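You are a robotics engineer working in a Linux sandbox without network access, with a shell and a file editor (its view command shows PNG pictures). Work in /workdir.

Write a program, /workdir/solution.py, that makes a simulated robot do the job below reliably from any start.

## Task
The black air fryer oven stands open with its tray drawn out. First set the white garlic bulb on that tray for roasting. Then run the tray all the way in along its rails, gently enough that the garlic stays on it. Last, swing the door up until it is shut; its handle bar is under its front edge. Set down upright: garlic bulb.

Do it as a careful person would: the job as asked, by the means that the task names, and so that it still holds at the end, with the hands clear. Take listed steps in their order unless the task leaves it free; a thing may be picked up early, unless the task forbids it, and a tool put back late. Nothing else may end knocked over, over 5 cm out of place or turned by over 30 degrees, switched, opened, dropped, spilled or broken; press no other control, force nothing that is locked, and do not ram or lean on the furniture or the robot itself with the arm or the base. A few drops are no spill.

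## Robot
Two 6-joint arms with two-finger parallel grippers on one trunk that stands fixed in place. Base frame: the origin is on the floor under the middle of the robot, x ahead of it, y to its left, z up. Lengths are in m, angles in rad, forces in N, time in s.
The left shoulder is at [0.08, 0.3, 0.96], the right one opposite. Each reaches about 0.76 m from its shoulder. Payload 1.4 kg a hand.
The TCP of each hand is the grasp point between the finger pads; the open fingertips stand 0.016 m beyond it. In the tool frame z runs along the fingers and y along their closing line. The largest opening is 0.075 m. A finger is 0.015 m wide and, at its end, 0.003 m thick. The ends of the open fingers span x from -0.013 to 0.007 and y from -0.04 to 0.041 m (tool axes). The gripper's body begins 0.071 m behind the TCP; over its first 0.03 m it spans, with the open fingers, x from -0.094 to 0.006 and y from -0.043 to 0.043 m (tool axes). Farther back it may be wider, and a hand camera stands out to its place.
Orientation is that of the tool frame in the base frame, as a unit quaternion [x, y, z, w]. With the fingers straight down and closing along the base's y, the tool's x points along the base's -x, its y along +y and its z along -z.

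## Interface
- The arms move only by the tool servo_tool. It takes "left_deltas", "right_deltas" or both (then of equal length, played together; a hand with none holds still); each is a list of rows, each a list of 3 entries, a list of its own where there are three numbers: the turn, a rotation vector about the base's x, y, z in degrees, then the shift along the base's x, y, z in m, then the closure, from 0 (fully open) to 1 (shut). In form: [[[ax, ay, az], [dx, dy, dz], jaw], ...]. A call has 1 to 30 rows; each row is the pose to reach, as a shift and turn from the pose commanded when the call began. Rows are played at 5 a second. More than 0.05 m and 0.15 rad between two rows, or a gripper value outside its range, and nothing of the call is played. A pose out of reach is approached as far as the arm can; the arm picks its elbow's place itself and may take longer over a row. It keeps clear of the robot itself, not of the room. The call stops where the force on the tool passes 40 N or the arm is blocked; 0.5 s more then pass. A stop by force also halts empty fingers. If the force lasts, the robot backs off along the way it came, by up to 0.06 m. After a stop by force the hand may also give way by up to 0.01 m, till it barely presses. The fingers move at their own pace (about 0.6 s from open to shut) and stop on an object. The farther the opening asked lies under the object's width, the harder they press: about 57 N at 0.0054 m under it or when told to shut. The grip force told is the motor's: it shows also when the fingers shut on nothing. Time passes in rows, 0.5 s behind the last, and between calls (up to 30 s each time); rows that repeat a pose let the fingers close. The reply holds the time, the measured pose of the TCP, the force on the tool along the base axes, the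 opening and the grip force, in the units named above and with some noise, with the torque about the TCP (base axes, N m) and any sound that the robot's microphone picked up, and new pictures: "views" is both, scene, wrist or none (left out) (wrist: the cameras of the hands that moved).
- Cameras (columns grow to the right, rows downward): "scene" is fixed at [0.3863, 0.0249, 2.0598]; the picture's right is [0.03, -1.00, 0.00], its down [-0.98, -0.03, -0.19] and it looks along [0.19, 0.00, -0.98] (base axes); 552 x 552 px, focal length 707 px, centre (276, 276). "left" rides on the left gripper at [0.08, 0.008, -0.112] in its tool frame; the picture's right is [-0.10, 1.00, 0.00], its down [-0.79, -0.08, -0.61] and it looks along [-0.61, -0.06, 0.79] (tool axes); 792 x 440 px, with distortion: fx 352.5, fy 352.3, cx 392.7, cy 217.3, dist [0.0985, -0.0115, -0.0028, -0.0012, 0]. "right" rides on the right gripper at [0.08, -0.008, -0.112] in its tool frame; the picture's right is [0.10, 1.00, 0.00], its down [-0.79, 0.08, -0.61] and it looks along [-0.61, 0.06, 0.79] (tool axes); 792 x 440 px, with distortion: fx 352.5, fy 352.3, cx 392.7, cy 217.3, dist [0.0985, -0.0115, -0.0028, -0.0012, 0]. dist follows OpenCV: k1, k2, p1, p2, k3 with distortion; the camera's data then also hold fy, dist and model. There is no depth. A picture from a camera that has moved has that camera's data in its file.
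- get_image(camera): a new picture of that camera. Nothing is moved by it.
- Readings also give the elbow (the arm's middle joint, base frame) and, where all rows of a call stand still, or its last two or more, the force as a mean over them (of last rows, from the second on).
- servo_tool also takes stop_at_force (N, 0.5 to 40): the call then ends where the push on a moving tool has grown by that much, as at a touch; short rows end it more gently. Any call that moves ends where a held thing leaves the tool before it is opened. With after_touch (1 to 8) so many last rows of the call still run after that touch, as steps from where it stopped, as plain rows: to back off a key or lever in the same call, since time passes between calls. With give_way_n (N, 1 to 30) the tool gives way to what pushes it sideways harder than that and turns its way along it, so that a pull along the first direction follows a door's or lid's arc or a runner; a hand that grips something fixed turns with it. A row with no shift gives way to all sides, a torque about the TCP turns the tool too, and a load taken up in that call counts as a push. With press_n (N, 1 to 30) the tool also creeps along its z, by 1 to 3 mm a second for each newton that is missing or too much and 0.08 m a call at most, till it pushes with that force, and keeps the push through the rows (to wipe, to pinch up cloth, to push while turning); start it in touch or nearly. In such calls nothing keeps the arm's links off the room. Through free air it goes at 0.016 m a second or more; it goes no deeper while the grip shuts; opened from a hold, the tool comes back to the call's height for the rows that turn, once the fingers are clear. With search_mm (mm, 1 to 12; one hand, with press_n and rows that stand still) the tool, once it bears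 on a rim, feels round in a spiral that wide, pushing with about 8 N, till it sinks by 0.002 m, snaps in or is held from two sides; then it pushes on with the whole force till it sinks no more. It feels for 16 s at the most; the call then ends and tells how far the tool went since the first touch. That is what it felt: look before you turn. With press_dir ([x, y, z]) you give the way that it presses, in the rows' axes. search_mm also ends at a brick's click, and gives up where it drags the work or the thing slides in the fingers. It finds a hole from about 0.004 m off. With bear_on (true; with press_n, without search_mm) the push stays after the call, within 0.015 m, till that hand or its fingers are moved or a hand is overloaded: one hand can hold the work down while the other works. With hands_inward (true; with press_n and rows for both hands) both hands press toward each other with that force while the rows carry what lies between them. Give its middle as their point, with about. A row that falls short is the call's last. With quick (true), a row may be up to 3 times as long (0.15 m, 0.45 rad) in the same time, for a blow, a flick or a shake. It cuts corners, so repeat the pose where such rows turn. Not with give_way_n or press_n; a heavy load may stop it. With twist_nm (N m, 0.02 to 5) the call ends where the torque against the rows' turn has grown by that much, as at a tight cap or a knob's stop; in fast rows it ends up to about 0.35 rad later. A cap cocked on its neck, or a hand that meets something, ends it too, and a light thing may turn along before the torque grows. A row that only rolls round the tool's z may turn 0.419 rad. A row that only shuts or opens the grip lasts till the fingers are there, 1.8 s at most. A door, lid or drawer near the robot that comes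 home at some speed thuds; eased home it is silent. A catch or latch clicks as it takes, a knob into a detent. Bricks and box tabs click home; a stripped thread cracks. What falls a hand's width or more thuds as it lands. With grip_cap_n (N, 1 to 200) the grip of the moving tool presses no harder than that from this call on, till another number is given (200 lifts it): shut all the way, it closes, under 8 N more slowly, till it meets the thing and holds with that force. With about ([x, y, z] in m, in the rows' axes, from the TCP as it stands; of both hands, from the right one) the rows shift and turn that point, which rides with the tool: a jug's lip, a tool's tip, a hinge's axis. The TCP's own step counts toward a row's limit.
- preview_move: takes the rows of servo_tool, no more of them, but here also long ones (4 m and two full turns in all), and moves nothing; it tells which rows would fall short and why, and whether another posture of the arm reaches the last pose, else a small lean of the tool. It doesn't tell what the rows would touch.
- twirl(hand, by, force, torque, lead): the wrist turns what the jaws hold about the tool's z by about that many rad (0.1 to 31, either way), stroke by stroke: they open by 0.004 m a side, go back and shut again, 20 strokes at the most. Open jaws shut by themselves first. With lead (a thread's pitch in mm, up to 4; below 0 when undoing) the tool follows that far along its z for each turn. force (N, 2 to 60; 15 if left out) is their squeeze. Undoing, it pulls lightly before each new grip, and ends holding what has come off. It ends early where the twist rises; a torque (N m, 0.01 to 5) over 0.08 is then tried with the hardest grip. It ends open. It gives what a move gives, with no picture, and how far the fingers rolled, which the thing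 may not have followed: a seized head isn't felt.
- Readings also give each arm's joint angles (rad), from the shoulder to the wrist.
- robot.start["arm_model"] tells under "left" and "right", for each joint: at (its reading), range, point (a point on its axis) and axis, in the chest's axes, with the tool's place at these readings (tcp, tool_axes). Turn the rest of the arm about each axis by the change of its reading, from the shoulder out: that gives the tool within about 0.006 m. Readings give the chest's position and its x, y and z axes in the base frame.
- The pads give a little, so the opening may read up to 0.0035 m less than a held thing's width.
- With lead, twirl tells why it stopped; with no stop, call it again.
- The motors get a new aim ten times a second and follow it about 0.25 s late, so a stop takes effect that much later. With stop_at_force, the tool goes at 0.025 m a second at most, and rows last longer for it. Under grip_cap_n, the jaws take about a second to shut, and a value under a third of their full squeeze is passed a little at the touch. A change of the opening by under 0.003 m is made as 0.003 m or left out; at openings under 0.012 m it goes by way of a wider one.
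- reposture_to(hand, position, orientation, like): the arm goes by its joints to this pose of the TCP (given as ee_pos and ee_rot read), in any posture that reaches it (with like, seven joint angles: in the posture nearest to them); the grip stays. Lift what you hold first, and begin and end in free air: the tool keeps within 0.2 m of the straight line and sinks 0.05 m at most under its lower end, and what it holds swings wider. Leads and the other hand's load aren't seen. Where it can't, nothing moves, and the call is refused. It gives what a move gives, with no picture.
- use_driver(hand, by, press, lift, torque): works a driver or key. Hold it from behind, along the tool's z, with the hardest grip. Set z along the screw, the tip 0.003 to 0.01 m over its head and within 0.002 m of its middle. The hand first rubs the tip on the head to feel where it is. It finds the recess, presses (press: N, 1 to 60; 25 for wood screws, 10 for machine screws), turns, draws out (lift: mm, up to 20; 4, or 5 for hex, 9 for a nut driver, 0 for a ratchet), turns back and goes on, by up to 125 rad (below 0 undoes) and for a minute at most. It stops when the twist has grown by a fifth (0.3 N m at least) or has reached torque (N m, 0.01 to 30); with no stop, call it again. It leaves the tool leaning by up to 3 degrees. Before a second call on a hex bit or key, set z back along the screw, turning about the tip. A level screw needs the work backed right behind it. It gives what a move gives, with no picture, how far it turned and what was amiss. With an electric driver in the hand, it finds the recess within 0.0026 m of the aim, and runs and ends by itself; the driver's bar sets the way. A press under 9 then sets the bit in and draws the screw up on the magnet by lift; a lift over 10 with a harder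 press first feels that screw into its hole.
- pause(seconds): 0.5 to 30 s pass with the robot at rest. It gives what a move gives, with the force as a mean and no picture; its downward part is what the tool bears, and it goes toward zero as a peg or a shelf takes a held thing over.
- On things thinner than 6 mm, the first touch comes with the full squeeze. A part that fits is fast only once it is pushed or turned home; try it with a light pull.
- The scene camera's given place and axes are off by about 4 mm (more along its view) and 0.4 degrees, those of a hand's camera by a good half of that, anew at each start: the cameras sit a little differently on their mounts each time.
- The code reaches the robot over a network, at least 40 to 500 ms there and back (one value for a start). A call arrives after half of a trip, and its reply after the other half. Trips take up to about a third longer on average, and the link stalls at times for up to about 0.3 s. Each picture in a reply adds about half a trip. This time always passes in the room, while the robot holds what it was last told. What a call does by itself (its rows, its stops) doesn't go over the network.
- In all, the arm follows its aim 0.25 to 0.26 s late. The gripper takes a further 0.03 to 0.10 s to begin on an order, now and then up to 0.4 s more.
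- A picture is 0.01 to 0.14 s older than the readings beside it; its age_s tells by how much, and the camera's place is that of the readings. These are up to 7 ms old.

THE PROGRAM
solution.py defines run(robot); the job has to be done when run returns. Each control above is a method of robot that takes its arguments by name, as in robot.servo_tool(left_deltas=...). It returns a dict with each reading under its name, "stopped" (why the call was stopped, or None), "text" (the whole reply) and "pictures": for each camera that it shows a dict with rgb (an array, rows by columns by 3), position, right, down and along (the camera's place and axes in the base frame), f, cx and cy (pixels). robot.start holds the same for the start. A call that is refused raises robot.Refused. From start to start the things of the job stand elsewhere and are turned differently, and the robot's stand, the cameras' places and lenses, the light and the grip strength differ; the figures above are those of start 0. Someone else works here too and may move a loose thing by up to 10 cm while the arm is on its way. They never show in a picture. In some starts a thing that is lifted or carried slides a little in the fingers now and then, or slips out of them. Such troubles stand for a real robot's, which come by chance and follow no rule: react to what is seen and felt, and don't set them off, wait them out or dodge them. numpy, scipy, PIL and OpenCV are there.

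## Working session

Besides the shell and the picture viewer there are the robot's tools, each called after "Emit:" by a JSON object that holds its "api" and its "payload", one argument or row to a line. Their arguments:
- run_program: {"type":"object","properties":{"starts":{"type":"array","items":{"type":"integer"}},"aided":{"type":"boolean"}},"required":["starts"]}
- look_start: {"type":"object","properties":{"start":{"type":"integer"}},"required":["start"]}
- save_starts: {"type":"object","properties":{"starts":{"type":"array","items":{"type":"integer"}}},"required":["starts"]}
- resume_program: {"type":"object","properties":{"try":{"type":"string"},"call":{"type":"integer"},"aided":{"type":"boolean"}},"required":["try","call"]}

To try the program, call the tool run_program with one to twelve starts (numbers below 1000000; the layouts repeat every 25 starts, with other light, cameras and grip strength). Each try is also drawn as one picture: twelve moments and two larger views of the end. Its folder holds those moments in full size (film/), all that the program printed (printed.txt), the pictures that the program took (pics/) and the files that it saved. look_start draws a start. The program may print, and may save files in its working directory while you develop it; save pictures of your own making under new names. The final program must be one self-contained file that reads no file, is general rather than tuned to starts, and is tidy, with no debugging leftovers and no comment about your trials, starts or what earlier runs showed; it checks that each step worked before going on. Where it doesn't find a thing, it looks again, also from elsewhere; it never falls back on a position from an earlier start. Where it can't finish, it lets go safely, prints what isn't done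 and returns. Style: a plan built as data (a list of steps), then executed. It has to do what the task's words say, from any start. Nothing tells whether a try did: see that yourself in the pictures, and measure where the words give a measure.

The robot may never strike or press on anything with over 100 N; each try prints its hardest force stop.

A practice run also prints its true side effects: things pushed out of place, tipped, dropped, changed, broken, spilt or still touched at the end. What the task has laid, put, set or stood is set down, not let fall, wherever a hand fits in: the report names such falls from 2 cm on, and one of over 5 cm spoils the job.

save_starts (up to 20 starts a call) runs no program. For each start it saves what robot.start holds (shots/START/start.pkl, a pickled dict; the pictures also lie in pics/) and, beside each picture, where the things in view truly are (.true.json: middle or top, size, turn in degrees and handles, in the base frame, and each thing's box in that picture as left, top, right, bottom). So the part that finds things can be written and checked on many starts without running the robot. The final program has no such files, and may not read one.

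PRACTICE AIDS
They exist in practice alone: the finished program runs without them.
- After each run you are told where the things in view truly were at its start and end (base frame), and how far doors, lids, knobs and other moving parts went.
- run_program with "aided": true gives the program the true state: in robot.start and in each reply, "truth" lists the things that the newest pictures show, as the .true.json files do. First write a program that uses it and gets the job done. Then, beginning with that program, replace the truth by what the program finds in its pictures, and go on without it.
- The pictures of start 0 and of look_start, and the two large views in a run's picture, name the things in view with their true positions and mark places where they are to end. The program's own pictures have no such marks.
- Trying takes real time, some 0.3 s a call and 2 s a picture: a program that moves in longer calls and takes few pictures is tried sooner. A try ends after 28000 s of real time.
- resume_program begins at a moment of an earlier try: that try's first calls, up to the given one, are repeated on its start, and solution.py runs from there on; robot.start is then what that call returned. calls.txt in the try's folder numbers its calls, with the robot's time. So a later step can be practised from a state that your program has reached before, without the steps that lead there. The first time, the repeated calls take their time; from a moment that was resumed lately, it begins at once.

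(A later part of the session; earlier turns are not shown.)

```bash
cd /workdir/dev; cat p4_plan.py p5_steps.py
```

```text
# ---------------------------------------------------------------- planning

Spot = namedtuple("Spot", "floor axis price")
Grip = namedtuple("Grip", "holds pitches width force")
Carry = namedtuple("Carry", "merit room hand grip hold pick_axes goal put_axes")

# Where the garlic's waist may lie in the hand, at which pitches of the hand, the least opening
# that holds it, and the squeeze. Shallow holds let the camera under the hand clear the counter
# with a flatter hand, which reaches farther. The tapering top gives hold enough only for dragging.
BY_WAIST = Grip(np.array([[-0.002, 0, 0.005], [0.003, 0, 0.008], [0.006, 0, 0.011]]),
                np.r_[24:46:2.0, 46:134:4.0], 0.036, 20)
BY_TOP = Grip(np.array([[0.025, 0, 0.018], [0.029, 0, 0.021]]), np.r_[20:29:2.0], 0.008, 6)
PUT_PITCHES = np.r_[0:20:4.0, 20:46:2.0, 46:90:4.0]
# Moves are rated by the room (m) that they leave, less prices for what else is wrong with them.
AMPLE, SCANT, BARE, HOPELESS = 0.014, 0.006, -0.004, -0.015


def box_distance(coordinates, low, high):
    beyond = [np.maximum(a - values, values - b) for values, a, b in zip(coordinates, low, high)]
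    return np.sqrt(sum(np.maximum(part, 0) ** 2 for part in beyond)) + np.minimum(np.maximum.reduce(beyond), 0)


def standoff(axes):
    """From a grasp back to the place where the hand waits and looks."""
    fingers = axes[..., 2]
    return -0.1 * unit(np.concatenate([fingers[..., :2], np.minimum(fingers[..., 2:], -0.6)], -1))


def merit_of(room):
    return room + 3 * np.minimum(room - SCANT, 0)


def cheapest(spots, least_price):
    spots = sorted(spots, key=lambda spot: spot.price)[:8]
    return [spot._replace(price=least_price + spot.price - spots[0].price) for spot in spots]


@dataclass
class Kitchen:
    """What has been seen, and the room that it leaves for a hand."""
    oven: Oven = None
    garlic: Bulb = None
    berries: list = field(default_factory=list)

    def clearance(self, points):
        """How far points are from the things around; floors may be passed more closely."""
        oven = self.oven
        x, y, z = np.ascontiguousarray(np.moveaxis(oven.local(points), -1, 0), np.float32)
        both_sides = (x, np.abs(y), z)
        sin, cos = float(np.sin(oven.door)), float(np.cos(oven.door))
        by_door = ((z - HINGE_Z) * cos - x * sin, np.abs(y), (HINGE_Z - z) * sin - x * cos)
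        front = TRAY_FRONT + oven.tray_in
        back, side = front + TRAY_DEPTH, TRAY_HALF_WIDTH
        distances = [
            box_distance((x, z), (COUNTER_EDGE, -9), (9, 0)) + 0.006,
            box_distance(both_sides, (front, -9, 0.03), (back, side, TRAY_FLOOR)) + 0.006,
            box_distance(both_sides, (front, -9, 0.03), (front + 0.01, side, TRAY_RIM)),
            box_distance(both_sides, (front, side - 0.01, 0.03), (back, side, TRAY_RIM)),
            box_distance(by_door, (0, -9, DOOR_INNER), (DOOR_LENGTH, DOOR_HALF_WIDTH, DOOR_OUTER + 0.008)),
            box_distance(by_door, (0, -9, 0), (DOOR_LENGTH, BAR_HALF_LENGTH + 0.01, 0.06)),
            box_distance(both_sides, (0, -9, -9), (OVEN_DEPTH, OVEN_HALF_WIDTH, OVEN_HEIGHT)),
            y - COUNTER_END]
        distances += [np.sqrt((x - a) ** 2 + (y - b) ** 2 + (z - c) ** 2) - 0.024
                      for a, b, c in map(oven.local, self.berries)]
        return np.minimum.reduce(distances)

    def room(self, hand, position, axes):
        """The least of the clearance and the spare reach on the way into these grasps, up to AMPLE."""
        room = np.minimum(0.7 * hand.spare_reach(position, axes), AMPLE)
        for part in (0, 0.25, 0.5):
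            open_ = room > HOPELESS
            points = ((position + part * standoff(axes))[open_][:, None]
                      + hand_shape(FULL_OPENING) @ np.swapaxes(axes[open_], -1, -2))
            room[open_] = np.minimum(room[open_], self.clearance(points).min(-1, initial=AMPLE))
        return room

    def grasps(self, hand, waist, pitches, yaws, holds=BY_WAIST.holds[:1]):
        """Tool axes at these pitches and yaws off the arm's heading; for each hold, their room and merit."""
        pitch, yaw = grid(pitches, yaws).T
        axes = attitude(heading(waist - hand.column) + yaw, pitch)
        room = np.array([self.room(hand, waist - axes @ hold, axes) for hold in holds])
        return axes, room, merit_of(room) - 2e-5 * (np.abs(yaw) + np.abs(pitch - 42))

    def tray_spots(self):
        return [Spot(self.oven.on_tray(back, y, TRAY_FLOOR), Z, 0.03 * np.hypot(back - 0.1, 0.5 * y))
                for back, y in product((0.052, 0.065, 0.08, 0.095), span(0.1, 0.05))]

    def counter_floors(self):
        """The free places on the counter beside the door, a safe way from its edge."""
        around = 0.035 * attitude(np.arange(0, 360, 30), 0)[..., 2] + 0.035 * Z
        floors = self.oven.world(grid(COUNTER_EDGE + np.arange(0.07, 0.14, 0.02), np.arange(-0.45, -0.24, 0.02), [0]))
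        return [floor for floor in floors if self.clearance(floor + around).min() > 0.02]

    def relay_spots(self, left):
        """Where the left hand, which reaches the tray best, can take over the upright garlic."""
        spots = []
        for floor in self.counter_floors():
            merit = self.grasps(left, floor + GARLIC_WAIST * Z, [34, 40], span(36, 12))[2]
            spots.append(Spot(floor, Z, -merit.reshape(2, -1).max(1).mean() - 0.03 * self.oven.local(floor)[0]))
        return cheapest(spots, 0.008)

    def nearer_spots(self, right):
        """Where a garlic that stands too far off to be lifted may be dragged to."""
        floors = self.garlic.waist - GARLIC_WAIST * Z - 0.05 * attitude(span(60, 15), 0)[..., 2]
        merits = [self.grasps(right, floor + GARLIC_WAIST * Z, [30, 34, 38], span(24, 8))[2].max() for floor in floors]
        return cheapest([Spot(floor, Z, -merit) for floor, merit in zip(floors, merits)], 0.005)

    def righting_spots(self, right):
        """Where and how a tipped garlic has to lie for the right hand to reach over it and turn it upright."""
        spots = []
        for floor, side in product(self.counter_floors(), (-1, 1)):
            yaws = side * np.array([104, 110, 116])
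            merit = self.grasps(right, floor + GARLIC_WAIST * Z, [110, 118, 126], yaws)[2]
            axis = tipped_axis(heading(floor - right.column) + yaws[1], tilt_of(self.garlic.axis))
            spots.append(Spot(floor, axis, -np.maximum(merit, -0.02).mean()))
        return cheapest(spots, 0.02)

    def best_carry(self, hand, spots, grip):
        """The grasp and the spot that leave the most room, and the garlic most nearly as it is wanted there."""
        best, holds = Carry(-np.inf, -np.inf, *[None] * 6), grip.holds
        pick_axes, pick_room, pick_merit = self.grasps(hand, self.garlic.waist, grip.pitches, span(128, 8), holds)
        held = self.garlic.axis @ pick_axes
        swing = np.linalg.norm(turn_vector(pick_axes @ hand.axes.T), axis=1)
        pick_merit -= 0.006 * held[:, 1] ** 2 + 0.008 * np.clip(swing, 0.1, 0.4) + holds[:, 2:]
        pick_merit[pick_room <= HOPELESS] = -np.inf
        picks = np.flatnonzero(pick_room.max(0) > HOPELESS)
        for floor, axis, price in spots if len(picks) else ():
            yaws = span(45, 9) if axis is Z else span(96, 8)
            put_axes, put_room, put_merit = self.grasps(hand, floor + GARLIC_WAIST * Z, PUT_PITCHES, yaws, holds)
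            lies = np.einsum("jab,ib->ija", put_axes, held[picks])
            lean = np.abs(tilt_of(lies) - tilt_of(axis))
            astray = np.degrees(np.arccos(np.clip(lies @ axis, -1, 1)))
            wrong = 2e-4 * (astray + lean) + 0.004 * np.maximum(lean - 18, 0) + price
            merit = pick_merit[:, picks, None] + put_merit[:, None] - wrong
            hold, pick, put = np.unravel_index(merit.argmax(), merit.shape)
            if merit.max() > best.merit:
                goal = Bulb(floor + waist_height(tilt_of(lies[pick, put])) * Z, lies[pick, put])
                best = Carry(merit.max(), min(pick_room[hold, picks[pick]], put_room[hold, put]),
                             hand, grip, holds[hold], pick_axes[picks[pick]], goal, put_axes[put])
        return best

    def next_carry(self, hands, left, right):
        """Onto the tray if that can be done well at once; else a step toward it, on the counter."""
        def best(spots, grip=BY_WAIST):
            return max((self.best_carry(hand, spots, grip) for hand in hands), key=lambda carry: carry.merit)

        relays = self.relay_spots(left)
        if tilt_of(self.garlic.axis) > 30:
            carries = [best(relays), best(self.righting_spots(right))]
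        else:
            carries = [best(self.tray_spots())]
            if all(np.linalg.norm((spot.floor - self.garlic.waist)[:2]) > 0.02 for spot in relays[:2]):
                carries.append(best(relays))
            if max(carry.room for carry in carries) < 0.004:
                carries.append(best(self.nearer_spots(right), BY_TOP))
        return max(carries, key=lambda carry: carry.merit)

    def lookouts(self, hand, spread):
        """How well the hand's camera can see the garlic from two sides so far apart (degrees), and the two poses."""
        waist = self.garlic.waist
        back, yaw = grid([0, 0.02, 0.04], span(80, 8)).T
        axes = attitude(heading(waist - hand.column) + yaw, 45 - 250 * back)
        positions = waist + 0.06 * Z - (0.11 + back)[:, None] * unit(axes[..., 2] * [1, 1, 0])
        shape = positions[:, None] + hand_shape(FULL_OPENING) @ np.swapaxes(axes, -1, -2)
        sight_lines = np.linspace(waist, positions + axes @ CAMERA, 12)[3:]
        usable = np.flatnonzero((hand.spare_reach(positions, axes) > 0.01) & (self.clearance(shape).min(1) > 0.02)
                                & (self.clearance(sight_lines).min(0) > 0.015))
        pairs = [(-abs(yaw[b] - yaw[a] - spread) - 0.1 * abs(yaw[a] + yaw[b]) / 8 - 250 * (back[a] + back[b]), a, b)
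                 for a, b in product(usable, usable) if yaw[a] <= yaw[b]]
        merit, *pair = max(pairs, default=[-np.inf])
        return merit, [Pose(positions[i], axes[i]) for i in pair]

    def way(self, hand, start, goal, margin, held=None):
        """Poses from start to goal, lifted as far as the things on the way need."""
        positions = np.linspace(start.position, goal.position, 13)
        axes = posture_axes(np.linspace(hand.posture(*start)[1], hand.posture(*goal)[1], len(positions)))
        shape = hand_shape(hand.opening)
        if held is not None:
            shape = np.concatenate([shape, held + 0.025 * unit(grid(*[[-1, 0.01, 1]] * 3))])
        shape = shape @ np.swapaxes(axes, -1, -2)
        rises = np.arange(0, 0.13, 0.005)
        gaps = np.array([self.clearance((positions + rise * Z)[:, None] + shape).min(1) for rise in rises])
        rise = rises[(np.minimum(gaps, margin) - 0.01 * rises[:, None]).argmax(0)]
        heights = positions[:, 2] + rise
        needed = ndimage.maximum_filter(np.where(rise > 0, heights, 0), 5)
        positions[:, 2] = np.maximum(heights, needed)
        return list(map(Pose, positions, axes))
# ---------------------------------------------------------------- the job

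GOOD_OUTLINE, GOOD_EDGES = 0.32, 0.4
BAR_WIDTH = 0.009  # the least opening at which the fingers hold the handle bar
FINGERTIP = 0.016 * Z

# The door's swing: its angle, the hand's yaw and pitch (degrees), and how far the
# command leads the soft wrist to bear the door's weight (m). First the hand turns
# with the bar; then it lets the bar pivot in a light grip and comes level.
DOOR_LIFT = [(79, 0, 26, 0.04), (73, 0, 32, 0.045), (65, 0, 39, 0.045), (57, 0, 46, 0.045), (52, 0, 50, 0.045)]
DOOR_CLOSE = [(54, 0, 35, 0.025), (54, 0, 20, 0.025), (54, -3, 8, 0.03), (46, -6, 6, 0.05), (38, -9, 4, 0.045),
              (30, -12, 2, 0.035), (22, -15, 0, 0.025), (14, -15, 0, 0.015), (6, -15, 0, 0.005), (2, -15, 0, 0)]
DOOR_LOWER = [(14, -15, 0, 0.01), (30, -12, 2, 0.02), (46, -6, 6, 0.025), (58, 0, 15, 0.025), (70, 0, 22, 0.02),
              (82, 0, 25, 0)]


def require(condition, complaint):
    if not condition:
        raise Trouble(complaint)


def require_sight(hand, condition, complaint):
    """A hand that does not see what it expects may be wrong about itself."""
    if not condition:
        hand.forget()
        raise Trouble(complaint)


class Job:
    def __init__(self, robot):
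        self.robot = robot  #dbg
        self.hands = self.left, self.right = Hand(robot, "left"), Hand(robot, "right")
        self.kitchen = Kitchen()
        self.maybe_tipped = False
        self.spreads = cycle((104, 88, 64))

    @property
    def oven(self):
        return self.kitchen.oven

    # ---- moving and looking

    def rest(self, hand):
        goal = Pose(np.array([0.33, 0.93 * hand.column[1], 1.03]), attitude(0, 45))
        if np.linalg.norm(hand.position - goal.position) > 0.04:
            hand.go(*(self.kitchen.way(hand, hand.pose, goal, 0.02)[1:] if self.oven else [goal]), speed=0.2)

    def clear_hands(self):
        for hand in self.hands:
            self.rest(hand)

    def travel(self, hand, goal):
        self.rest(self.left if hand is self.right else self.right)
        require(hand.go(*self.kitchen.way(hand, hand.pose, goal, 0.03)[1:], speed=0.2), "the hand's way is blocked")

    def overviews(self):
        """Pictures of the counter, each with its way to find the oven: the scene camera's, then each hand's."""
        self.clear_hands()
        self.right.play([self.right.aim], views="scene")
        view = View(self.right.reply["pictures"]["scene"])
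        for hand in self.hands:
            hand.hide_in(view)
        yield view, find_oven_from_above
        for hand in (self.right, self.left):
            hand.go((np.array([0.46, 0.55 * hand.column[1], 1.15]), attitude(0, 95)))
            hand.look()
            view = hand.level(self.oven or Oven(X))
            self.rest(hand)
            yield view, find_oven_from_front

    def survey(self):
        """Find the things. Gives the picture that shows the garlic."""
        for view, find_oven in self.overviews():
            self.kitchen.oven = self.oven or find_oven(view)
            garlic = self.oven and find_garlic(view, self.oven)
            overlay(view, 'survey', door_plan_edges(self.oven) if self.oven else (), garlic); note('survey', self.oven and (mm(self.oven.origin), np.degrees(self.oven.yaw).round(1)), garlic and mm(garlic.waist), garlic and garlic.match, true_of(self.robot, 'garlic'))  #dbg
            if garlic and garlic.match > GOOD_OUTLINE:
                self.kitchen.garlic, self.kitchen.berries = garlic, find_berries(view)
                return view
        raise Trouble(f"the {'garlic' if self.oven else 'oven'} is nowhere in sight")

    def view_garlic(self, hand):
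        """A picture of the garlic, with the hand's turn corrected: roughly by where
        the garlic shows in it, then finely by the straight lines around it."""
        seen, guess = fit_garlic(hand.look(), self.kitchen.garlic, 0.05), copy(hand)
< truncated lines 273-281 >
...itchen.lookouts(hand, spread), hand) for hand in self.hands),
                             key=lambda lookout: lookout[0])
        require(poses, "no hand can get a look at the garlic")
        for pose in poses:
            self.travel(hand, pose)
            views.append(self.view_garlic(hand))
        lie = fit_lie(views, self.kitchen.garlic.waist, 0.028)
        keep(views, self.kitchen.garlic.waist); [overlay(v, f'lie{i}', (), fit_garlic(v, lie._replace(waist=self.kitchen.garlic.waist), 0.028)) for i, v in enumerate(views)]; note('inspect', hand.name, [int(ypr(p.axes)[0]) for p in poses], tilt_of(lie.axis), heading(lie.axis), lie.match, true_of(self.robot, 'garlic'))  #dbg
        require_sight(hand, lie.match > GOOD_OUTLINE, "the garlic is not where it was")
        waist = self.oven.resting(views[0].eye, lie.waist)
        self.kitchen.garlic = Bulb(waist + (waist_height(tilt_of(lie.axis)) - GARLIC_WAIST) * Z, lie.axis)

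    def sight_garlic(self, hand, view, reach):
        """Correct where the hand is taken to be by the garlic's outline."""
        garlic = self.kitchen.garlic
        seen = fit_garlic(view, garlic, reach)
        overlay(view, 'pick', (), seen); note('pick', hand.name, 'miss', mm(seen.waist - garlic.waist), seen.match, ypr(hand.axes), true_of(self.robot, 'garlic'))  #dbg
        require_sight(hand, seen.match > GOOD_OUTLINE and np.linalg.norm(seen.waist - garlic.waist) < reach + 0.008,
                      "the garlic is not where it was")
        hand.place(seen.waist, garlic.waist, 0.03)
        note('state', np.degrees(hand.errors[:9]).round(1), mm(hand.errors[9:]))  #dbg

    def sight_oven(self, hand, edges_of, reach):
        """Correct where the hand is taken to be by some of the oven's edges."""
        hand.look()
        view = hand.level(self.oven)
        edges = edges_of(self.oven, view.eye)
        shift, match = align_edges(view, edges, (reach,) * 3, reach / 8)
        view.move(np.eye(3), view.eye, -shift); overlay(view, 'sight', edges); note('sight', 'shift', mm(shift), match)  #dbg
        require_sight(hand, match > GOOD_EDGES, "the oven's edges are not where they should be")
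        middle = np.mean([edge[:2] for edge in edges], (0, 1))
        hand.place(middle + shift, middle, 0.005)
        note('state', np.degrees(hand.errors[:9]).round(1), mm(hand.errors[9:]))  #dbg

    # ---- the garlic

    def approach(self):
        """Plan the next carry and go to its start; plan it anew once the hand's errors are known."""
        carry = self.kitchen.next_carry(self.hands, *self.hands)
        for _ in range(3):
            hand, planned = carry.hand, carry.pick_axes
            require(carry.room > HOPELESS, "the garlic is out of reach")
            note('carry', hand.name, carry.room, carry.merit, ypr(planned), mm(carry.hold), mm(self.oven.local(carry.goal.waist)), ypr(carry.put_axes), tilt_of(carry.goal.axis))  #dbg
            position = self.kitchen.garlic.waist - planned @ carry.hold + standoff(planned)
            self.travel(hand, Pose(position, planned @ turn(0.15 * Y) if carry.grip is BY_TOP else planned))
            self.sight_garlic(hand, self.view_garlic(hand), 0.028)
            carry = self.kitchen.next_carry([hand], *self.hands)
            if carry.room > BARE and np.linalg.norm(turn_vector(carry.pick_axes @ planned.T)) < 0.2:
                note('carry!', hand.name, carry.room, carry.merit, ypr(carry.pick_axes), mm(carry.hold), mm(self.oven.local(carry.goal.waist)), ypr(carry.put_axes), tilt_of(carry.goal.axis))  #dbg
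                return carry
        raise Trouble("no way to take the garlic was found")

    def pick(self, carry):
        """Close in on the garlic by sight and grip it. Gives the garlic's waist in tool axes."""
        hand, axes, waist = carry.hand, carry.pick_axes, self.kitchen.garlic.waist
        grasp = waist - axes @ carry.hold
        hand.ease(grasp + 0.45 * standoff(axes), axes, 0.009)
        self.sight_garlic(hand, hand.look(), 0.01)
        hand.ease(grasp, axes)
        note('grasp', mm((waist - hand.position) @ hand.axes))  #dbg
        hand.grip(0, carry.grip.force, rows=1)
        held = (waist - hand.position) @ hand.axes * [1, 0, 1]
        note('gripped', mm(held), hand.opening)  #dbg
        require(hand.holds(carry.grip.width) and hand.opening < 0.06 and np.linalg.norm(held - carry.hold) < 0.011,
                "the fingers have no good hold of the garlic")
        return held

    def lower(self, hand, position, width):
        """Lower the hand toward a position, and on till the garlic in it stands firm."""
        hand.nudge(position + 0.006 * Z - hand.position, speed=0.04)
        for _ in range(12):
            require(hand.holds(width), "the garlic slipped from the fingers")
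            height = hand.position[2]
            hand.nudge(-0.004 * Z)
            note('down', mm(hand.position - position), mm(hand.lag), hand.opening)  #dbg
            if height - hand.position[2] < 0.001 and hand.lag[2] < -0.006:
                break
        hand.nudge(hand.lag * [0, 0, -0.6])

    def set_down(self, carry, held):
        """Carry the garlic to its goal. If the way is barred, set it down where it is."""
        hand = carry.hand
        goal = Pose(carry.goal.waist - carry.put_axes @ held, carry.put_axes)
        lifted, above = (Pose(position + 0.025 * Z, axes) for position, axes in (hand.pose, goal))
        arrived = hand.go(lifted, *self.kitchen.way(hand, lifted, above, 0.028, held), above, speed=0.12)
        require(hand.holds(carry.grip.width), "the garlic slipped from the fingers")
        waist = hand.position + hand.axes @ held
        height = waist[2] - self.oven.floor_at(waist) - GARLIC_WAIST
        self.lower(hand, goal.position if arrived else hand.position - height * Z, carry.grip.width)
        require(hand.holds(carry.grip.width), "the garlic slipped from the fingers")
        require(arrived, "the garlic's way was barred")

    def move_garlic(self):
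        """One carry: onto the tray, or to where it can be taken better."""
        if self.maybe_tipped:
            self.inspect()
        else:
            self.survey()
        self.maybe_tipped = True
        carry = self.approach()
        hand = carry.hand
        try:
            held = self.pick(carry)
            if carry.grip is BY_TOP:
                hand.nudge(carry.goal.waist - self.kitchen.garlic.waist, speed=0.03)
                note('dragged', mm(hand.position + hand.axes @ held - carry.goal.waist), hand.opening, ypr(hand.axes))  #dbg
            else:
                self.set_down(carry, held)
        finally:
            if hand.closure:
                hand.grip(FULL_OPENING)
            hand.go((hand.position + 0.7 * standoff(hand.axes), hand.axes), speed=0.08)
        self.kitchen.garlic, self.maybe_tipped = carry.goal, carry.grip is BY_TOP or tilt_of(carry.goal.axis) > 12

    def garlic_on_tray(self):
        def on_tray():
            return self.oven.floor_at(self.kitchen.garlic.waist) > COUNTER_Z + TRAY_BOTTOM

        if on_tray():
            self.maybe_tipped = True
            self.inspect()
        return on_tray() and tilt_of(self.kitchen.garlic.axis) < 20

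    # ---- the tray

    def run_tray_in(self):
        """Push the tray by its front rim with the fingertips, slowly, till it stops."""
        hand, oven, y, inward = self.left, self.oven, 0.06, self.oven.axes @ X

        def tip_at(x, z, yaw, pitch):
            axes = attitude(yaw, pitch, -90)
            return Pose(oven.world([x, y, z]) - axes @ FINGERTIP, axes)

        def tip_x():
            return oven.local(hand.position + hand.axes @ FINGERTIP)[0]

        self.travel(hand, Pose(oven.world([-0.333, 0, 0.106]), attitude(-10, 30)))
        self.sight_oven(hand, front_edges, 0.03)
        hand.grip(0.008, rows=1)
        try:
            hand.go(tip_at(-0.285, 0.105, -10, 22), tip_at(TRAY_FRONT - 0.037, 0.094, -10, 22))
            if oven.tray_in == 0:
                self.sight_oven(hand, tray_front_edges, 0.008)
            hand.ease(*tip_at(TRAY_FRONT - 0.012, 0.085, -10, 22), 0.002)
            hand.go(tip_at(TRAY_FRONT + TRAY_TRAVEL - 0.012, 0.085, -12, 12), speed=0.05)
            stalls = 0
            for _ in range(20):
                before = tip_x()
                hand.nudge(0.003 * inward)
                stalls = stalls + 1 if tip_x() - before < 0.001 else 0
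                note('push', tip_x(), mm(hand.lag))  #dbg
                if stalls >= 2 and hand.lag @ inward > 0.008:
                    break
            oven.tray_in = min(tip_x() - TRAY_FRONT, TRAY_TRAVEL)
        finally:
            hand.go(tip_at(min(tip_x(), -0.085), 0.105, -10, 15), tip_at(-0.3, 0.105, -10, 15))
            hand.grip(FULL_OPENING, rows=1)
        require(stalls >= 2 and oven.tray_in > TRAY_TRAVEL - 0.014, "the tray did not reach its stop")
        oven.tray_in = TRAY_TRAVEL

    def garlic_inside(self):
        """Whether the garlic has gone in with the tray and still stands, seen from up to three places."""
        hand, oven = self.left, self.oven
        expected = Bulb(self.kitchen.garlic.waist + TRAY_TRAVEL * oven.axes @ X)
        for yaw in (0, -15, 15):
            self.travel(hand, Pose(expected.waist + 0.07 * Z - 0.24 * attitude(yaw, 0)[:, 2], attitude(yaw, 45)))
            hand.look()
            seen = fit_garlic(hand.level(oven), expected, 0.025)
            overlay(hand.view(), 'inside', (), seen); note('inside', mm(seen.waist - expected.waist), seen.match, true_of(self.robot, 'garlic'), true_of(self.robot, 'tray'))  #dbg
            if seen.match > GOOD_OUTLINE:
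                return True
        return False

    # ---- the door

    def take_bar(self, y):
        """Slide the lower finger along the counter under the handle bar, and grip. Gives the bar in tool axes."""
        hand, oven = self.left, self.oven
        axes, opening, inward = attitude(0, 25, -90), 0.021, oven.axes @ X
        lower_tip = FINGERTIP - np.sign(axes[2, 1]) * (opening / 2 + 0.003) * Y
        hand.grip(opening, rows=1)
        hand.ease(oven.world([-0.268, y, 0.006]) - axes @ lower_tip, axes)
        hand.nudge(-0.014 * Z, speed=0.03)
        bar = oven.on_door(BAR_ALONG, y, BAR_OUT)
        for _ in range(6):
            short = (bar - hand.position - hand.axes @ lower_tip) @ inward + 0.004
            note('in', mm(oven.local(hand.position + hand.axes @ lower_tip)), mm(hand.lag))  #dbg
            if short < 0.0015 or hand.lag @ inward > 0.005:
                break
            hand.nudge((short - 0.004 if short > 0.012 else min(short, 0.003)) * inward, speed=0.03)
        hand.nudge(0.008 * inward + (0.016 - hand.lag[2]) * Z, speed=0.03)
        note('in', mm(oven.local(hand.position + hand.axes @ lower_tip)), mm(hand.lag))  #dbg
        for force in (15, 60):
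            hand.grip(0, force, rows=1)
        depth = (bar - hand.position) @ inward / (hand.axes[:, 2] @ inward)
        note('bar', mm(depth), hand.opening, mm(oven.local(hand.position)))  #dbg
        require(hand.holds(BAR_WIDTH) and hand.opening < 0.017 and depth < 0.011, "the fingers missed the handle bar")
        return depth * Z

    def shut_door(self):
        """Swing the door up by its bar and press it home. If it won't go, let it down again gently."""
        hand, oven, y, inward = self.left, self.oven, -0.005, self.oven.axes @ X

        def swing(rows):
            poses = []
            for angle, yaw, pitch, lead in rows:
                position = oven.on_door(BAR_ALONG, y, BAR_OUT, np.radians(angle)) - attitude(yaw, pitch, -90) @ bar
                up = 0.45 * Z - 0.55 * attitude(yaw, pitch)[:, 0]
                poses.append((position + lead * up, attitude(yaw, pitch - 131 * lead, -90)))
            done = hand.go(*poses, speed=0.07)
            note('swing', done, door_angle(), hand.opening, mm(hand.lag))  #dbg
            return done and hand.holds(BAR_WIDTH)

        def door_angle():
            x, _, z = oven.local(hand.position + hand.axes @ bar)
            return np.degrees(np.arctan2(-x, z - HINGE_Z) - np.arctan2(BAR_OUT, BAR_ALONG))

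        self.travel(hand, Pose(oven.world([-0.3, y, 0.07]), attitude(0, 25, -90)))
        self.sight_oven(hand, front_edges, 0.012)
        try:
            bar = self.take_bar(y)
            raised = swing(DOOR_LIFT) and door_angle() < 62
            hand.grip(0, 10, rows=1)
            if not (raised and swing(DOOR_CLOSE) and door_angle() < 8):
                if hand.holds(BAR_WIDTH):
                    swing([row for row in DOOR_LOWER if row[0] >= min(door_angle(), 82)])
                raise Trouble("the door did not swing shut")
            caught = False
            for _ in range(10):
                hand.nudge(0.003 * inward)
                note('push', door_angle(), mm(hand.lag))  #dbg
                if caught or hand.lag @ inward > 0.012:
                    break
                caught = "click" in hand.reply["text"]
        finally:
            hand.grip(FULL_OPENING if hand.position[2] > COUNTER_Z + 0.1 else 0.03)
            hand.nudge(-0.07 * hand.axes[:, 2])
            hand.grip(FULL_OPENING, rows=1)

    def door_is_shut(self):
        """Whether the handle bar, let go of, is where a shut door has it."""
        self.left.look()
        view, shut = self.left.level(self.oven), replace(self.oven, door=0.0)
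        shift, match = align_edges(view, handle_edges(shut, view.eye), (0.02,) * 3, 0.0025)
        note('door', mm(shift), match, true_of(self.robot, 'door'))  #dbg
        if match > GOOD_EDGES and np.linalg.norm(shift) < 0.012:
            self.kitchen.oven = shut
        return self.oven is shut

    def hands_are_clear(self):
        return all(self.kitchen.clearance(hand.position + hand_shape(hand.opening) @ hand.axes.T).min() > 0.02
                   for hand in self.hands)


Step = namedtuple("Step", "goal action check tries")
PLAN = [Step("set the garlic upright on the tray", Job.move_garlic, Job.garlic_on_tray, 14),
        Step("run the tray all the way in", Job.run_tray_in, Job.garlic_inside, 2),
        Step("swing the door shut", Job.shut_door, Job.door_is_shut, 3),
        Step("take the hands clear", Job.clear_hands, Job.hands_are_clear, 2)]


def carry_out(robot, job, step):
    """Do a step, again if need be, till its check says that it has worked."""
    for _ in range(step.tries):
        try:
            step.action(job)
            if step.check(job):
                return True
        except (Trouble, robot.Refused) as trouble:
            print(f"Trying to {step.goal}: {trouble}.")
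            note('TROUBLE', trouble)  #dbg
    return False


def run(robot):
    job = Job(robot)
    for index, step in enumerate(PLAN):
        if not carry_out(robot, job, step):
            carry_out(robot, job, PLAN[-1])
            print("Not done:", "; ".join(step.goal for step in PLAN[index:-1] or [step]))
            return
    print("Done.")
```

```bash
cd /workdir/dev; sed -n 78,100p p5_steps.py; cat build.py dbg.py; cat e7.py
```

```text
                self.kitchen.garlic, self.kitchen.berries = garlic, find_berries(view)
                return view
        raise Trouble(f"the {'garlic' if self.oven else 'oven'} is nowhere in sight")

    def view_garlic(self, hand):
        """A picture of the garlic, with the hand's turn corrected: roughly by where
        the garlic shows in it, then finely by the straight lines around it."""
        seen, guess = fit_garlic(hand.look(), self.kitchen.garlic, 0.05), copy(hand)
        note('rough', mm(seen.waist - self.kitchen.garlic.waist), seen.match)  #dbg
        if seen.match > GOOD_OUTLINE:
            guess.place(seen.waist, self.kitchen.garlic.waist, 0.1)
        return hand.level(self.oven, guess.view())

    def inspect(self):
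        """Find the garlic, and see from above and from two sides how it lies."""
        views, spread = [self.survey()], next(self.spreads)
        _, poses, hand = max(((*self.kitchen.lookouts(hand, spread), hand) for hand in self.hands),
                             key=lambda lookout: lookout[0])
        require(poses, "no hand can get a look at the garlic")
        for pose in poses:
            self.travel(hand, pose)
            views.append(self.view_garlic(hand))
        lie = fit_lie(views, self.kitchen.garlic.waist, 0.028)
import sys,re
# build.py [final] parts...
args=sys.argv[1:];final=args[:1]==['final'];args=args[final:]
parts=args or ['p1_base.py','p2_vision.py','p3_hand.py','p4_plan.py','p5_steps.py']
s=''.join(open('/workdir/dev/'+p).read().rstrip()+'\n\n\n' for p in parts).rstrip()+'\n'
if final: s=''.join(l for l in s.splitlines(True) if not l.rstrip().endswith('#dbg'))
else: s+=open('/workdir/dev/dbg.py').read()
open('/workdir/solution.py','w').write(s);compile(s,'s','exec');print(len(s.splitlines()),'lines')

# ---- development only
import pickle as _pickle
np.set_printoptions(precision=4, suppress=True, linewidth=200)
_LOG = []
_TXT = open("notes.txt", "w")
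def note(*a):
    print(f"[{len(_LOG)-1}]", *[(x.round(4) if isinstance(x, np.ndarray) else round(float(x), 3) if isinstance(x, float) else x) for x in a], file=_TXT, flush=True)
def mm(v):
    return (np.asarray(v) * 1000).round(1)
def ypr(R):
    return Rotation.from_matrix(R @ np.array([-Z, Y, X])).as_euler("ZYX", degrees=True).round(1)
def overlay(view, name, edges=(), bulb=None):
    im = (255 * (view.rgb / 255) ** .8).astype("uint8").copy()
    for a, b, _ in edges:
        cv2.polylines(im, [(view.project(np.linspace(a, b, 8)) * 16).astype(np.int32)], False, (0, 255, 0), 1, cv2.LINE_AA, 4)
    if bulb is not None:
        for q in garlic_outline(view, bulb.waist, bulb.axis)[0]:
            cv2.circle(im, tuple((q * 16).astype(int).tolist()), 12, (0, 255, 0), -1, cv2.LINE_AA, 4)
    if im.shape[1] > 600:
        im = im[::-1, ::-1]
    cv2.imwrite(f"ov_{len(_LOG)-1:03d}_{name}.jpg", im[..., ::-1])
def keep(views, waist):
    _pickle.dump(([dict(v.__dict__, rgb=v.rgb.astype("uint8"), grey=None, free=v.free > .5) for v in views], waist), open(f"lie_{len(_LOG)-1:03d}.pkl", "wb"))
class Spy:
    def __init__(self, robot):
        self._r = robot; self.Refused = robot.Refused; self.start = robot.start; _LOG.append(("start", {}, robot.start)); self.truth = robot.start.get("truth")
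    def __getattr__(self, name):
        def call(**kw):
            r = getattr(self._r, name)(**kw)
            if "heard" in r["text"]: print("  HEARD", [l for l in r["text"].split("\n") if "heard" in l], file=_TXT)
            _LOG.append((name, kw, r))
            if r.get("truth"): self.truth = r["truth"]
            for h in ("left", "right"):
                if h + "_deltas" in kw:
                    extra = [l for l in r["text"].split("\n") if not l.startswith(("left", "right", "chest", "time", "truth", "stop"))]
                    rows = kw[h + "_deltas"]
                    print(f"    c{len(_LOG)-1} {h[0]} t{r['time']} n{len(rows)} d{mm(rows[-1][1])} j{rows[-1][2]:.2f} -> {mm(r[h+'_ee_pos'])} F{r[h+'_wrist_force']} w{r[h+'_gripper_width']} g{r[h+'_grip_force']} {(r['stopped'] or '')[:90]} {str(extra)[:300] if extra else ''}", file=_TXT, flush=True)
            return r
        return call
def true_of(robot, name):
    if name == "garlic":
        return [(t["centre"], t["tilt"]) for t in robot.truth or () if t["name"] == "garlic bulb"]
    return [t["now"] for t in robot.truth or () if t["name"] == "air fryer oven " + name and "now" in t]
_run = run
def run(robot):
    try:
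        spy = Spy(robot)
        if robot.start["time"] > 0:
            note("resumed", list(robot.start), list(robot.start["pictures"]))
            spy.start = dict(robot.start, pictures={n: robot.get_image(camera=n)["pictures"][n] for n in ("left", "right")})
        _run(spy)
    finally:
        _pickle.dump(_LOG, open("log.pkl", "wb"))
# experiment: the first scene pictures are useless; the door's closing fails once; the tray is pushed only part way at first
_overviews = Job.overviews
_count = [0]
def overviews(self):
    _count[0] += 1
    views = _overviews(self)
    if _count[0] in (1, 2):
        next(views)
    yield from views
Job.overviews = overviews
_CLOSE = list(DOOR_CLOSE)
_shut = Job.shut_door
def shut_door(self):
    DOOR_CLOSE[:] = _CLOSE if hasattr(self, 'again') else _CLOSE[:6]
    self.again = True
    try:
        _shut(self)
    finally:
        self.left.look(); note('AFTER DOOR', true_of(self.robot, 'door'))
PLAN[2] = PLAN[2]._replace(action=shut_door)
_tray = Job.run_tray_in
def run_tray_in(self):
    global TRAY_TRAVEL
    if hasattr(self, 'again2'):
        return _tray(self)
    self.again2 = True
    TRAY_TRAVEL = 0.07
    try:
        _tray(self)
    finally:
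        TRAY_TRAVEL = 0.17
        self.left.look(); note('AFTER TRAY', self.oven.tray_in, true_of(self.robot, 'tray'))
PLAN[1] = PLAN[1]._replace(action=run_tray_in)
```

```bash
cd /workdir/dev; cat p2_vision.py
```

```text
# ---------------------------------------------------------------- pictures

def sample(image, pixels):
    return ndimage.map_coordinates(image, [pixels[..., 1], pixels[..., 0]], order=1)


def gradient(image, blur):
    return [ndimage.gaussian_filter(image, blur, order=order) * blur for order in ((0, 1), (1, 0))]


def whiteness(rgb):
    """High on the garlic; low on the yellow stone and on everything dark."""
    return rgb[..., 2] - 0.55 * rgb[..., 1]


def yellowness(rgb):
    return np.log((rgb[..., 1] + 8) / (rgb[..., 2] + 8))


def redness(rgb):
    return np.log((rgb[..., 0] + 8) / (rgb[..., 1] + 8))


class View:
    """A picture with its camera."""

    def __init__(self, picture):
        self.rgb = np.asarray(picture["rgb"], np.float32)
        self.grey = np.log(self.rgb.mean(2) + 20)
        self.eye = np.array(picture["position"], float)
        axes = np.array([picture[key] for key in ("right", "down", "along")]).T
        self.axes = Rotation.from_matrix(axes).as_matrix()
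        self.focal = np.array([picture["f"], picture.get("fy", picture["f"])])
        self.centre = np.array([picture["cx"], picture["cy"]])
        self.lens = np.array(picture.get("dist", np.zeros(5)), float)
        self.free = np.ones(self.grey.shape, np.float32)

    def project(self, points):
        local = (np.asarray(points) - self.eye) @ self.axes
        depth = np.maximum(local[..., 2], 1e-3)
        x, y = local[..., 0] / depth, local[..., 1] / depth
        r = np.minimum(x * x + y * y, 3.0)
        k1, k2, p1, p2, k3 = self.lens
        gain = 1 + r * (k1 + r * (k2 + r * k3))
        bent = [x * gain + 2 * p1 * x * y + p2 * (r + 2 * x * x),
                y * gain + 2 * p2 * x * y + p1 * (r + 2 * y * y)]
        return np.stack(bent, -1) * self.focal + self.centre

    def rays(self, pixels):
        flat = (np.reshape(pixels, (-1, 1, 2)) - self.centre) / self.focal
        flat = cv2.undistortPoints(flat, np.eye(3), self.lens).reshape(-1, 2)
        return unit(np.c_[flat, np.ones(len(flat))]) @ self.axes.T

    def hide(self, points, margin=9):
        """Leave the convex outline of these points out of all fits."""
        pixels = np.clip(self.project(points), -5000, 5000).astype(np.int32)
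        outline = cv2.convexHull(pixels)
        cv2.fillConvexPoly(self.free, outline, 0.0)
        cv2.polylines(self.free, [outline], True, 0.0, 2 * margin)

    def agrees_with(self, other):
        change = ndimage.gaussian_filter(self.grey - other.grey, 2)
        note('agree', np.abs(change - np.median(change)).mean())  #dbg
        return np.abs(change - np.median(change)).mean() < 0.035

    def move(self, rotation, about, shift):
        self.axes = rotation @ self.axes
        self.eye = about + rotation @ (self.eye - about) + shift


class Plan:
    """The scene picture redrawn from straight above, true to scale at one height."""
    STEP = 0.002

    def __init__(self, view, height):
        self.xs = np.arange(0.3, 1.05, self.STEP)
        self.ys = np.arange(-0.7, 0.65, self.STEP)
        self.points = grid(self.xs, self.ys, [height]).reshape(len(self.xs), -1, 3)
        pixels = view.project(self.points).astype(np.float32)
        self.rgb = cv2.remap(view.rgb, pixels, None, cv2.INTER_LINEAR, borderMode=cv2.BORDER_REPLICATE)
        self.seen = sample(view.free, pixels) > 0.5


def edge_pieces(view, edges):
    """Straight edges (end, end, weight) cut into the pieces that the picture shows, six points each."""
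    points, tangents, weights = [], [], []
    for a, b, weight in edges:
        pieces = max(1, round(np.linalg.norm(b - a) / 0.03))
        for piece in a + (np.arange(6 * pieces) + 0.5).reshape(-1, 6, 1) / (6 * pieces) * (b - a):
            pixels = view.project(piece)
            if sample(view.free, pixels).min() > 0.5:
                points.append(piece)
                tangents.append(unit(view.project(piece + 1e-3 * unit(b - a)) - pixels))
                weights.append(weight / pieces)
    return np.array(points), np.array(tangents), np.array(weights)


def align_edges(view, edges, reach, step):
    """The shift, within reach, that lays the edges on the picture, and how well they then match."""
    points, tangents, weights = edge_pieces(view, edges)
    shift, limits = np.zeros(3), np.asarray(reach, float)
    if len(points) < 4:
        return shift, 0.0
    pixels_per_metre = view.focal[0] / np.linalg.norm(points - view.eye, axis=-1).mean()
    for _ in range(3):
        du, dv = (slope * view.free for slope in gradient(view.grey, max(1.0, 0.7 * step * pixels_per_metre)))
        shifts = shift + grid(*[span(limit, step) for limit in limits])
        pixels = view.project(points + shifts[:, None, None])
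        across = sample(du, pixels) * tangents[..., 1] - sample(dv, pixels) * tangents[..., 0]
        match = np.abs((across / (np.abs(across) + 0.06)).mean(2)) @ weights / weights.sum()
        best = np.argmax(match - 0.03 * (shifts ** 2).sum(1) / np.max(reach) ** 2)
        shift, limits, step = shifts[best], 1.6 * step * (limits > 0), 0.4 * step
    return shift, match[best]


def finger_edges(opening):
    """The edges of both fingers that their own camera sees, in tool axes."""
    edges = []
    for side in (-1, 1):
        for line in FINGER_LINES:
            points = (np.array(line) + opening / 2 * Y) * [1, side, 1]
            edges += [(a, b, 1.0) for a, b in zip(points, points[1:])]
    return edges


def tube_edges(a, b, radius, eye, weight):
    side = radius * unit(np.cross(b - a, a - eye))
    return [(a + side, b + side, weight), (a - side, b - side, weight)]


def handle_edges(oven, eye):
    ends = (-BAR_HALF_LENGTH, BAR_HALF_LENGTH)
    edges = tube_edges(*(oven.on_door(BAR_ALONG, 0.85 * y, BAR_OUT) for y in ends), BAR_RADIUS, eye, 2.0)
    for y in ends:
        post = (oven.on_door(BAR_ALONG, y, out) for out in (DOOR_OUTER + 0.006, BAR_OUT - 0.008))
        edges += tube_edges(*post, BAR_RADIUS, eye, 1.0)
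    return edges


def door_end_edges(oven):
    corners = [oven.on_door(DOOR_LENGTH, side * DOOR_HALF_WIDTH, out)
               for side, out in ((-1, DOOR_INNER), (1, DOOR_INNER), (1, DOOR_OUTER), (-1, DOOR_OUTER))]
    return [(corners[i - 1], corners[i], weight) for i, weight in enumerate((0.5, 1.5, 0.5, 1.5))]


def tray_front_edges(oven, eye):
    corners = [oven.on_tray(0.005, side * TRAY_HALF_WIDTH, z)
               for side, z in ((-1, TRAY_RIM), (1, TRAY_RIM), (1, TRAY_BOTTOM), (-1, TRAY_BOTTOM))]
    return [(corners[i - 1], corners[i], weight) for i, weight in enumerate((0.5, 1.0, 0.5, 1.0))]


def front_edges(oven, eye):
    return handle_edges(oven, eye) + door_end_edges(oven) + tray_front_edges(oven, eye)


def door_plan_edges(oven):
    """The edges of the open door and of its window that show from above."""
    def at(along, y):
        return oven.on_door(along, y, DOOR_INNER)
    edges = []
    for top, half in ((DOOR_LENGTH, DOOR_HALF_WIDTH), (WINDOW_TOP, WINDOW_HALF_WIDTH)):
        edges.append((at(top, -half), at(top, half), 2.0))
        edges += [(at(0.15, y), at(top, y), 1.0) for y in (-half, half)]
    return edges


def best_oven(view, guesses, edges_of, reach):
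    """Of these guesses, each shifted within reach, the one whose edges show best; None if none shows well."""
    best, best_match = None, 0.47
    for oven in guesses:
        edges = edges_of(oven)
        if edge_pieces(view, edges)[2].sum() > 0.4 * sum(weight for *_, weight in edges):
            shift, match = align_edges(view, edges, (reach, reach, 0), reach / 8)
            if match > best_match:
                best, best_match = replace(oven, origin=oven.origin + shift), match
    return best


def find_oven_from_above(view):
    """The open oven in the scene picture, or None."""
    plan = Plan(view, COUNTER_Z + 0.055)
    red = ndimage.uniform_filter(plan.rgb[..., 0], 3)
    dark = np.clip(0.65 - red / np.percentile(red[plan.seen], 75), -0.3, 0.3)
    dark = (dark * plan.seen)[::2, ::2].astype(np.float32)
    offsets = grid(span(0.3, 2 * plan.STEP), span(0.3, 2 * plan.STEP), [0.0])
    side = round(np.sqrt(len(offsets)))
    candidates = []
    for yaw in np.radians(span(24, 3)):
        x, y, _ = (offsets @ turn(yaw * Z)).T
        x, y = x + DOOR_LENGTH * np.sin(DOOR_OPEN), np.abs(y) - DOOR_HALF_WIDTH
        depth = np.minimum(x, -y)
        kernel = (np.sign(depth) * (np.abs(depth) < 0.028) * (x < 0.2)).reshape(side, side)
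        match = cv2.filter2D(dark, -1, kernel.astype(np.float32), borderType=cv2.BORDER_CONSTANT)
        x, y, _ = plan.points[::2, ::2][np.unravel_index(match.argmax(), match.shape)]
        candidates.append((match.max(), yaw, np.array([x, y, COUNTER_Z])))
    _, rough_yaw, origin = max(candidates, key=lambda c: c[0])
    front = Oven(origin, rough_yaw).world(-0.22 * X)
    guesses = [Oven(front + 0.22 * turn(yaw * Z) @ X, yaw) for yaw in rough_yaw + np.radians(span(4, 0.5))]
    return best_oven(view, guesses, door_plan_edges, 0.016)


def find_oven_from_front(view):
    """The open oven in a picture from a hand's camera, or None."""
    guesses = map(Oven, grid(np.arange(0.6, 1.0, 0.06), span(0.42, 0.06), [COUNTER_Z]))
    return best_oven(view, guesses, lambda oven: door_plan_edges(oven) + front_edges(oven, view.eye), 0.034)


def room_tilt(view, oven, doubt):
    """The turn that lays the picture's straight lines along the room's axes or, near the door, along the door's."""
    grey = (255 * (view.rgb.mean(2) / 255) ** 0.7).astype(np.uint8)
    lines = cv2.createLineSegmentDetector().detect(grey)[0]
    a, b = np.reshape([] if lines is None else lines, (-1, 2, 2)).astype(float).transpose(1, 0, 2)
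    length = np.linalg.norm(b - a, axis=1)
    keep = (length > 22) & (sample(view.free, (3 * a + b) / 4) * sample(view.free, (a + 3 * b) / 4) > 0.5)
    if keep.sum() < 6:
        return np.zeros(3)
    a, b, weight = view.rays(a[keep]), view.rays(b[keep]), np.minimum(length[keep] - 20, 120) / 40
    normals = unit(np.cross(a, b))
    door = oven.on_door(*grid(np.linspace(0, DOOR_LENGTH, 20), span(DOOR_HALF_WIDTH, 0.015), [0, 0.02, 0.04]).T)
    off_door = (unit(a + b) @ unit(door - view.eye).T).max(1) < np.cos(2 * doubt)
    directions = np.c_[oven.axes, oven.axes @ turn(-oven.door * Y)]
    barred = np.outer(off_door, [0, 0, 0, 1, 1, 1])

    def misfit(vectors):
        return (np.abs(normals @ np.swapaxes(turn(vectors), -1, -2) @ directions) + barred).min(-1)

    tilts = grid(*[span(3 * doubt, doubt / 4)] * 3)
    votes = np.exp(-(misfit(tilts) / 0.015) ** 2) @ weight
    best = tilts[np.argmax(votes - 0.5 * (tilts ** 2).sum(1) / doubt ** 2)]
    for width in (0.02, 0.01):
        def residuals(v):
            return np.r_[np.sqrt(weight) * np.tanh(misfit(v) / width), 0.5 * v / doubt]
        best = least_squares(residuals, best).x
    return best


def garlic_outline(view, waist, axis):
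    """Points along the garlic's outline in the picture, with their outward normals."""
    u = unit(np.cross(axis, [0.3, 0.9, 0.1]))
    angles = np.linspace(0, 2 * np.pi, 24, endpoint=False)
    circle = np.outer(np.cos(angles), u) + np.outer(np.sin(angles), np.cross(axis, u))
    radii, heights = GARLIC_RINGS.T[:, :, None, None]
    rings = view.project(waist + radii * circle + (heights - GARLIC_WAIST) * axis).astype(np.float32)
    body, stem = (cv2.convexHull(part.reshape(-1, 2)).reshape(-1, 2) for part in (rings[:4], rings[3:]))
    spacing = cv2.arcLength(body, True) / 70
    points, normals = [], []
    for hull, other in ((body, stem), (stem, body)):
        sides = np.roll(hull, -1, 0) - hull
        ends = np.cumsum(np.linalg.norm(sides, axis=1))
        walked = np.arange(spacing / 2, ends[-1], spacing)
        index = np.searchsorted(ends, walked)
        along = unit(sides[index])
        on_hull = hull[index] + sides[index] - along * (ends[index] - walked)[:, None]
        outward = along[:, ::-1] * [1, -1]
        outer = [cv2.pointPolygonTest(other, tuple(p), False) < 0 for p in (on_hull + outward).tolist()]
        points.append(on_hull[outer])
        normals.append(outward[outer])
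    return np.concatenate(points), np.concatenate(normals)


def outline_matcher(view, blur):
    """Rates outlines by how much paler than stone, or lighter than shade, they are inside."""
    hidden = ndimage.binary_dilation(ndimage.uniform_filter(redness(view.rgb), 3) > 0.8, iterations=4)
    slopes = [gradient(image, blur) for image in (yellowness(view.rgb), -np.log(view.rgb[..., 2] + 10))]

    def match(points, normals):
        yellower, darker = (sample(du, points) * normals[:, 0] + sample(dv, points) * normals[:, 1]
                            for du, dv in slopes)
        step = np.maximum(yellower, 0.2 * darker - 0.01 * blur) * (1 - sample(hidden.view(np.uint8), points))
        return (step / (np.abs(step) + 0.035)).mean(-1)
    return match


def place_outlines(view, near, reach, axes):
    """For each way that the garlic might lie, about where near a place it best fits the picture."""
    matcher = outline_matcher(view, 2.5)
    distance = np.linalg.norm(near - view.eye)
    middle = view.project(near)
    slides = grid(*[span(reach / distance * view.focal[0], 3.0)] * 2)
    scales = np.exp(span(min(reach / distance, 0.2), 0.05))
    bulbs = []
    for axis in axes:
        points, normals = garlic_outline(view, near, axis)
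        match = np.array([matcher(middle + scale * (points[::2] - middle) + slides[:, None], normals[::2])
                          for scale in scales])
        scale, slide = np.unravel_index(match.argmax(), match.shape)
        waist = view.eye + view.rays(middle + slides[slide])[0] * distance / scales[scale]
        bulbs.append(Bulb(waist, axis, match.max()))
    return bulbs


def polish(view, bulbs):
    """These poses of the garlic, each shifted till its outline fits best."""
    matcher = outline_matcher(view, 1.5)
    polished = []
    for bulb in bulbs:
        result = minimize(lambda shift: -matcher(*garlic_outline(view, bulb.waist + 0.002 * shift, bulb.axis)),
                          np.zeros(3), method="Nelder-Mead",
                          options={"initial_simplex": np.eye(4, 3), "xatol": 0.1, "fatol": 2e-3, "maxfev": 80})
        polished.append(Bulb(bulb.waist + 0.002 * result.x, bulb.axis, -result.fun))
    return polished


def fit_garlic(view, expected, reach):
    """The garlic in a picture, within reach of where it is expected."""
    return polish(view, place_outlines(view, expected.waist, reach, [expected.axis]))[0]


def fit_lie(views, near, reach):
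    """How the garlic lies, from three pictures; its place is by the first of them, its match by the worst."""
    axes = np.vstack([Z, tipped_axis(*grid(np.arange(0, 360, 10), GARLIC_TILTS).T)])
    rough = [place_outlines(view, near, reach, axes) for view in views]
    ranked = np.argsort([-sum(bulb.match for bulb in bulbs) for bulbs in zip(*rough)])
    fits = [polish(view, [bulbs[i] for i in {0, *ranked[:12]}]) for view, bulbs in zip(views, rough)]

    def merit(bulbs):
        return np.cbrt(np.prod([max(bulb.match, 0) for bulb in bulbs])) + 0.015 * (bulbs[0].axis[2] == 1)

    note('lies', [(int(tilt_of(b[0].axis).round()), int(heading(b[0].axis).round()), round(float(merit(b)), 3)) for b in sorted(zip(*fits), key=merit)[:-4:-1]])  #dbg
    best = max(zip(*fits), key=merit)
    return best[0]._replace(match=min(bulb.match for bulb in best))


def find_garlic(view, oven):
    """The garlic, seen from above on the oven or on the counter to its right, or None."""
    plan = Plan(view, COUNTER_Z + GARLIC_WAIST)
    offsets = grid(span(0.04, plan.STEP), span(0.04, plan.STEP))
    radius, angle = np.hypot(*offsets.T), np.arctan2(*offsets.T)
    side = round(np.sqrt(len(offsets)))

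    def mean(image, where):
        return cv2.filter2D(image, -1, (where / where.sum()).reshape(side, side).astype(np.float32))

    white, yellow = whiteness(plan.rgb), yellowness(plan.rgb)
    contrasts = []
    for direction in np.radians(np.arange(0, 360, 45)):
        sector = np.cos(angle - direction) > np.cos(np.pi / 8)
        contrasts.append(mean(white, sector & (radius > 0.006) & (radius < 0.022))
                         - mean(white, sector & (radius > 0.03) & (radius < 0.04)))
    pale = np.clip((np.percentile(yellow[plan.seen], 75) - mean(yellow, radius < 0.02)) / 0.15, 0, 1)
    x, y, _ = np.moveaxis(oven.local(plan.points), -1, 0)
    allowed = plan.seen & (y < DOOR_HALF_WIDTH) & (x > -0.32) & ((x < 0.1) | (y < -0.25))
    match = np.sort(contrasts, 0)[1:5].mean(0) / np.percentile(plan.rgb[plan.seen][:, 1], 75) * pale * allowed
    if match.max() < 0.12:
        return None
    rough = plan.points[np.unravel_index(match.argmax(), match.shape)]
    found = fit_garlic(view, Bulb(oven.resting(view.eye, rough)), 0.01)
    return found._replace(waist=oven.resting(view.eye, found.waist))


def find_berries(view):
    """Where red fruit lies on the counter."""
    plan = Plan(view, COUNTER_Z + 0.018)
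    red = ndimage.binary_opening((redness(plan.rgb) > 0.9) & plan.seen, iterations=3)
    labels, count = ndimage.label(red)
    return [plan.points[labels == label].mean(0) for label in range(1, count + 1)]
```

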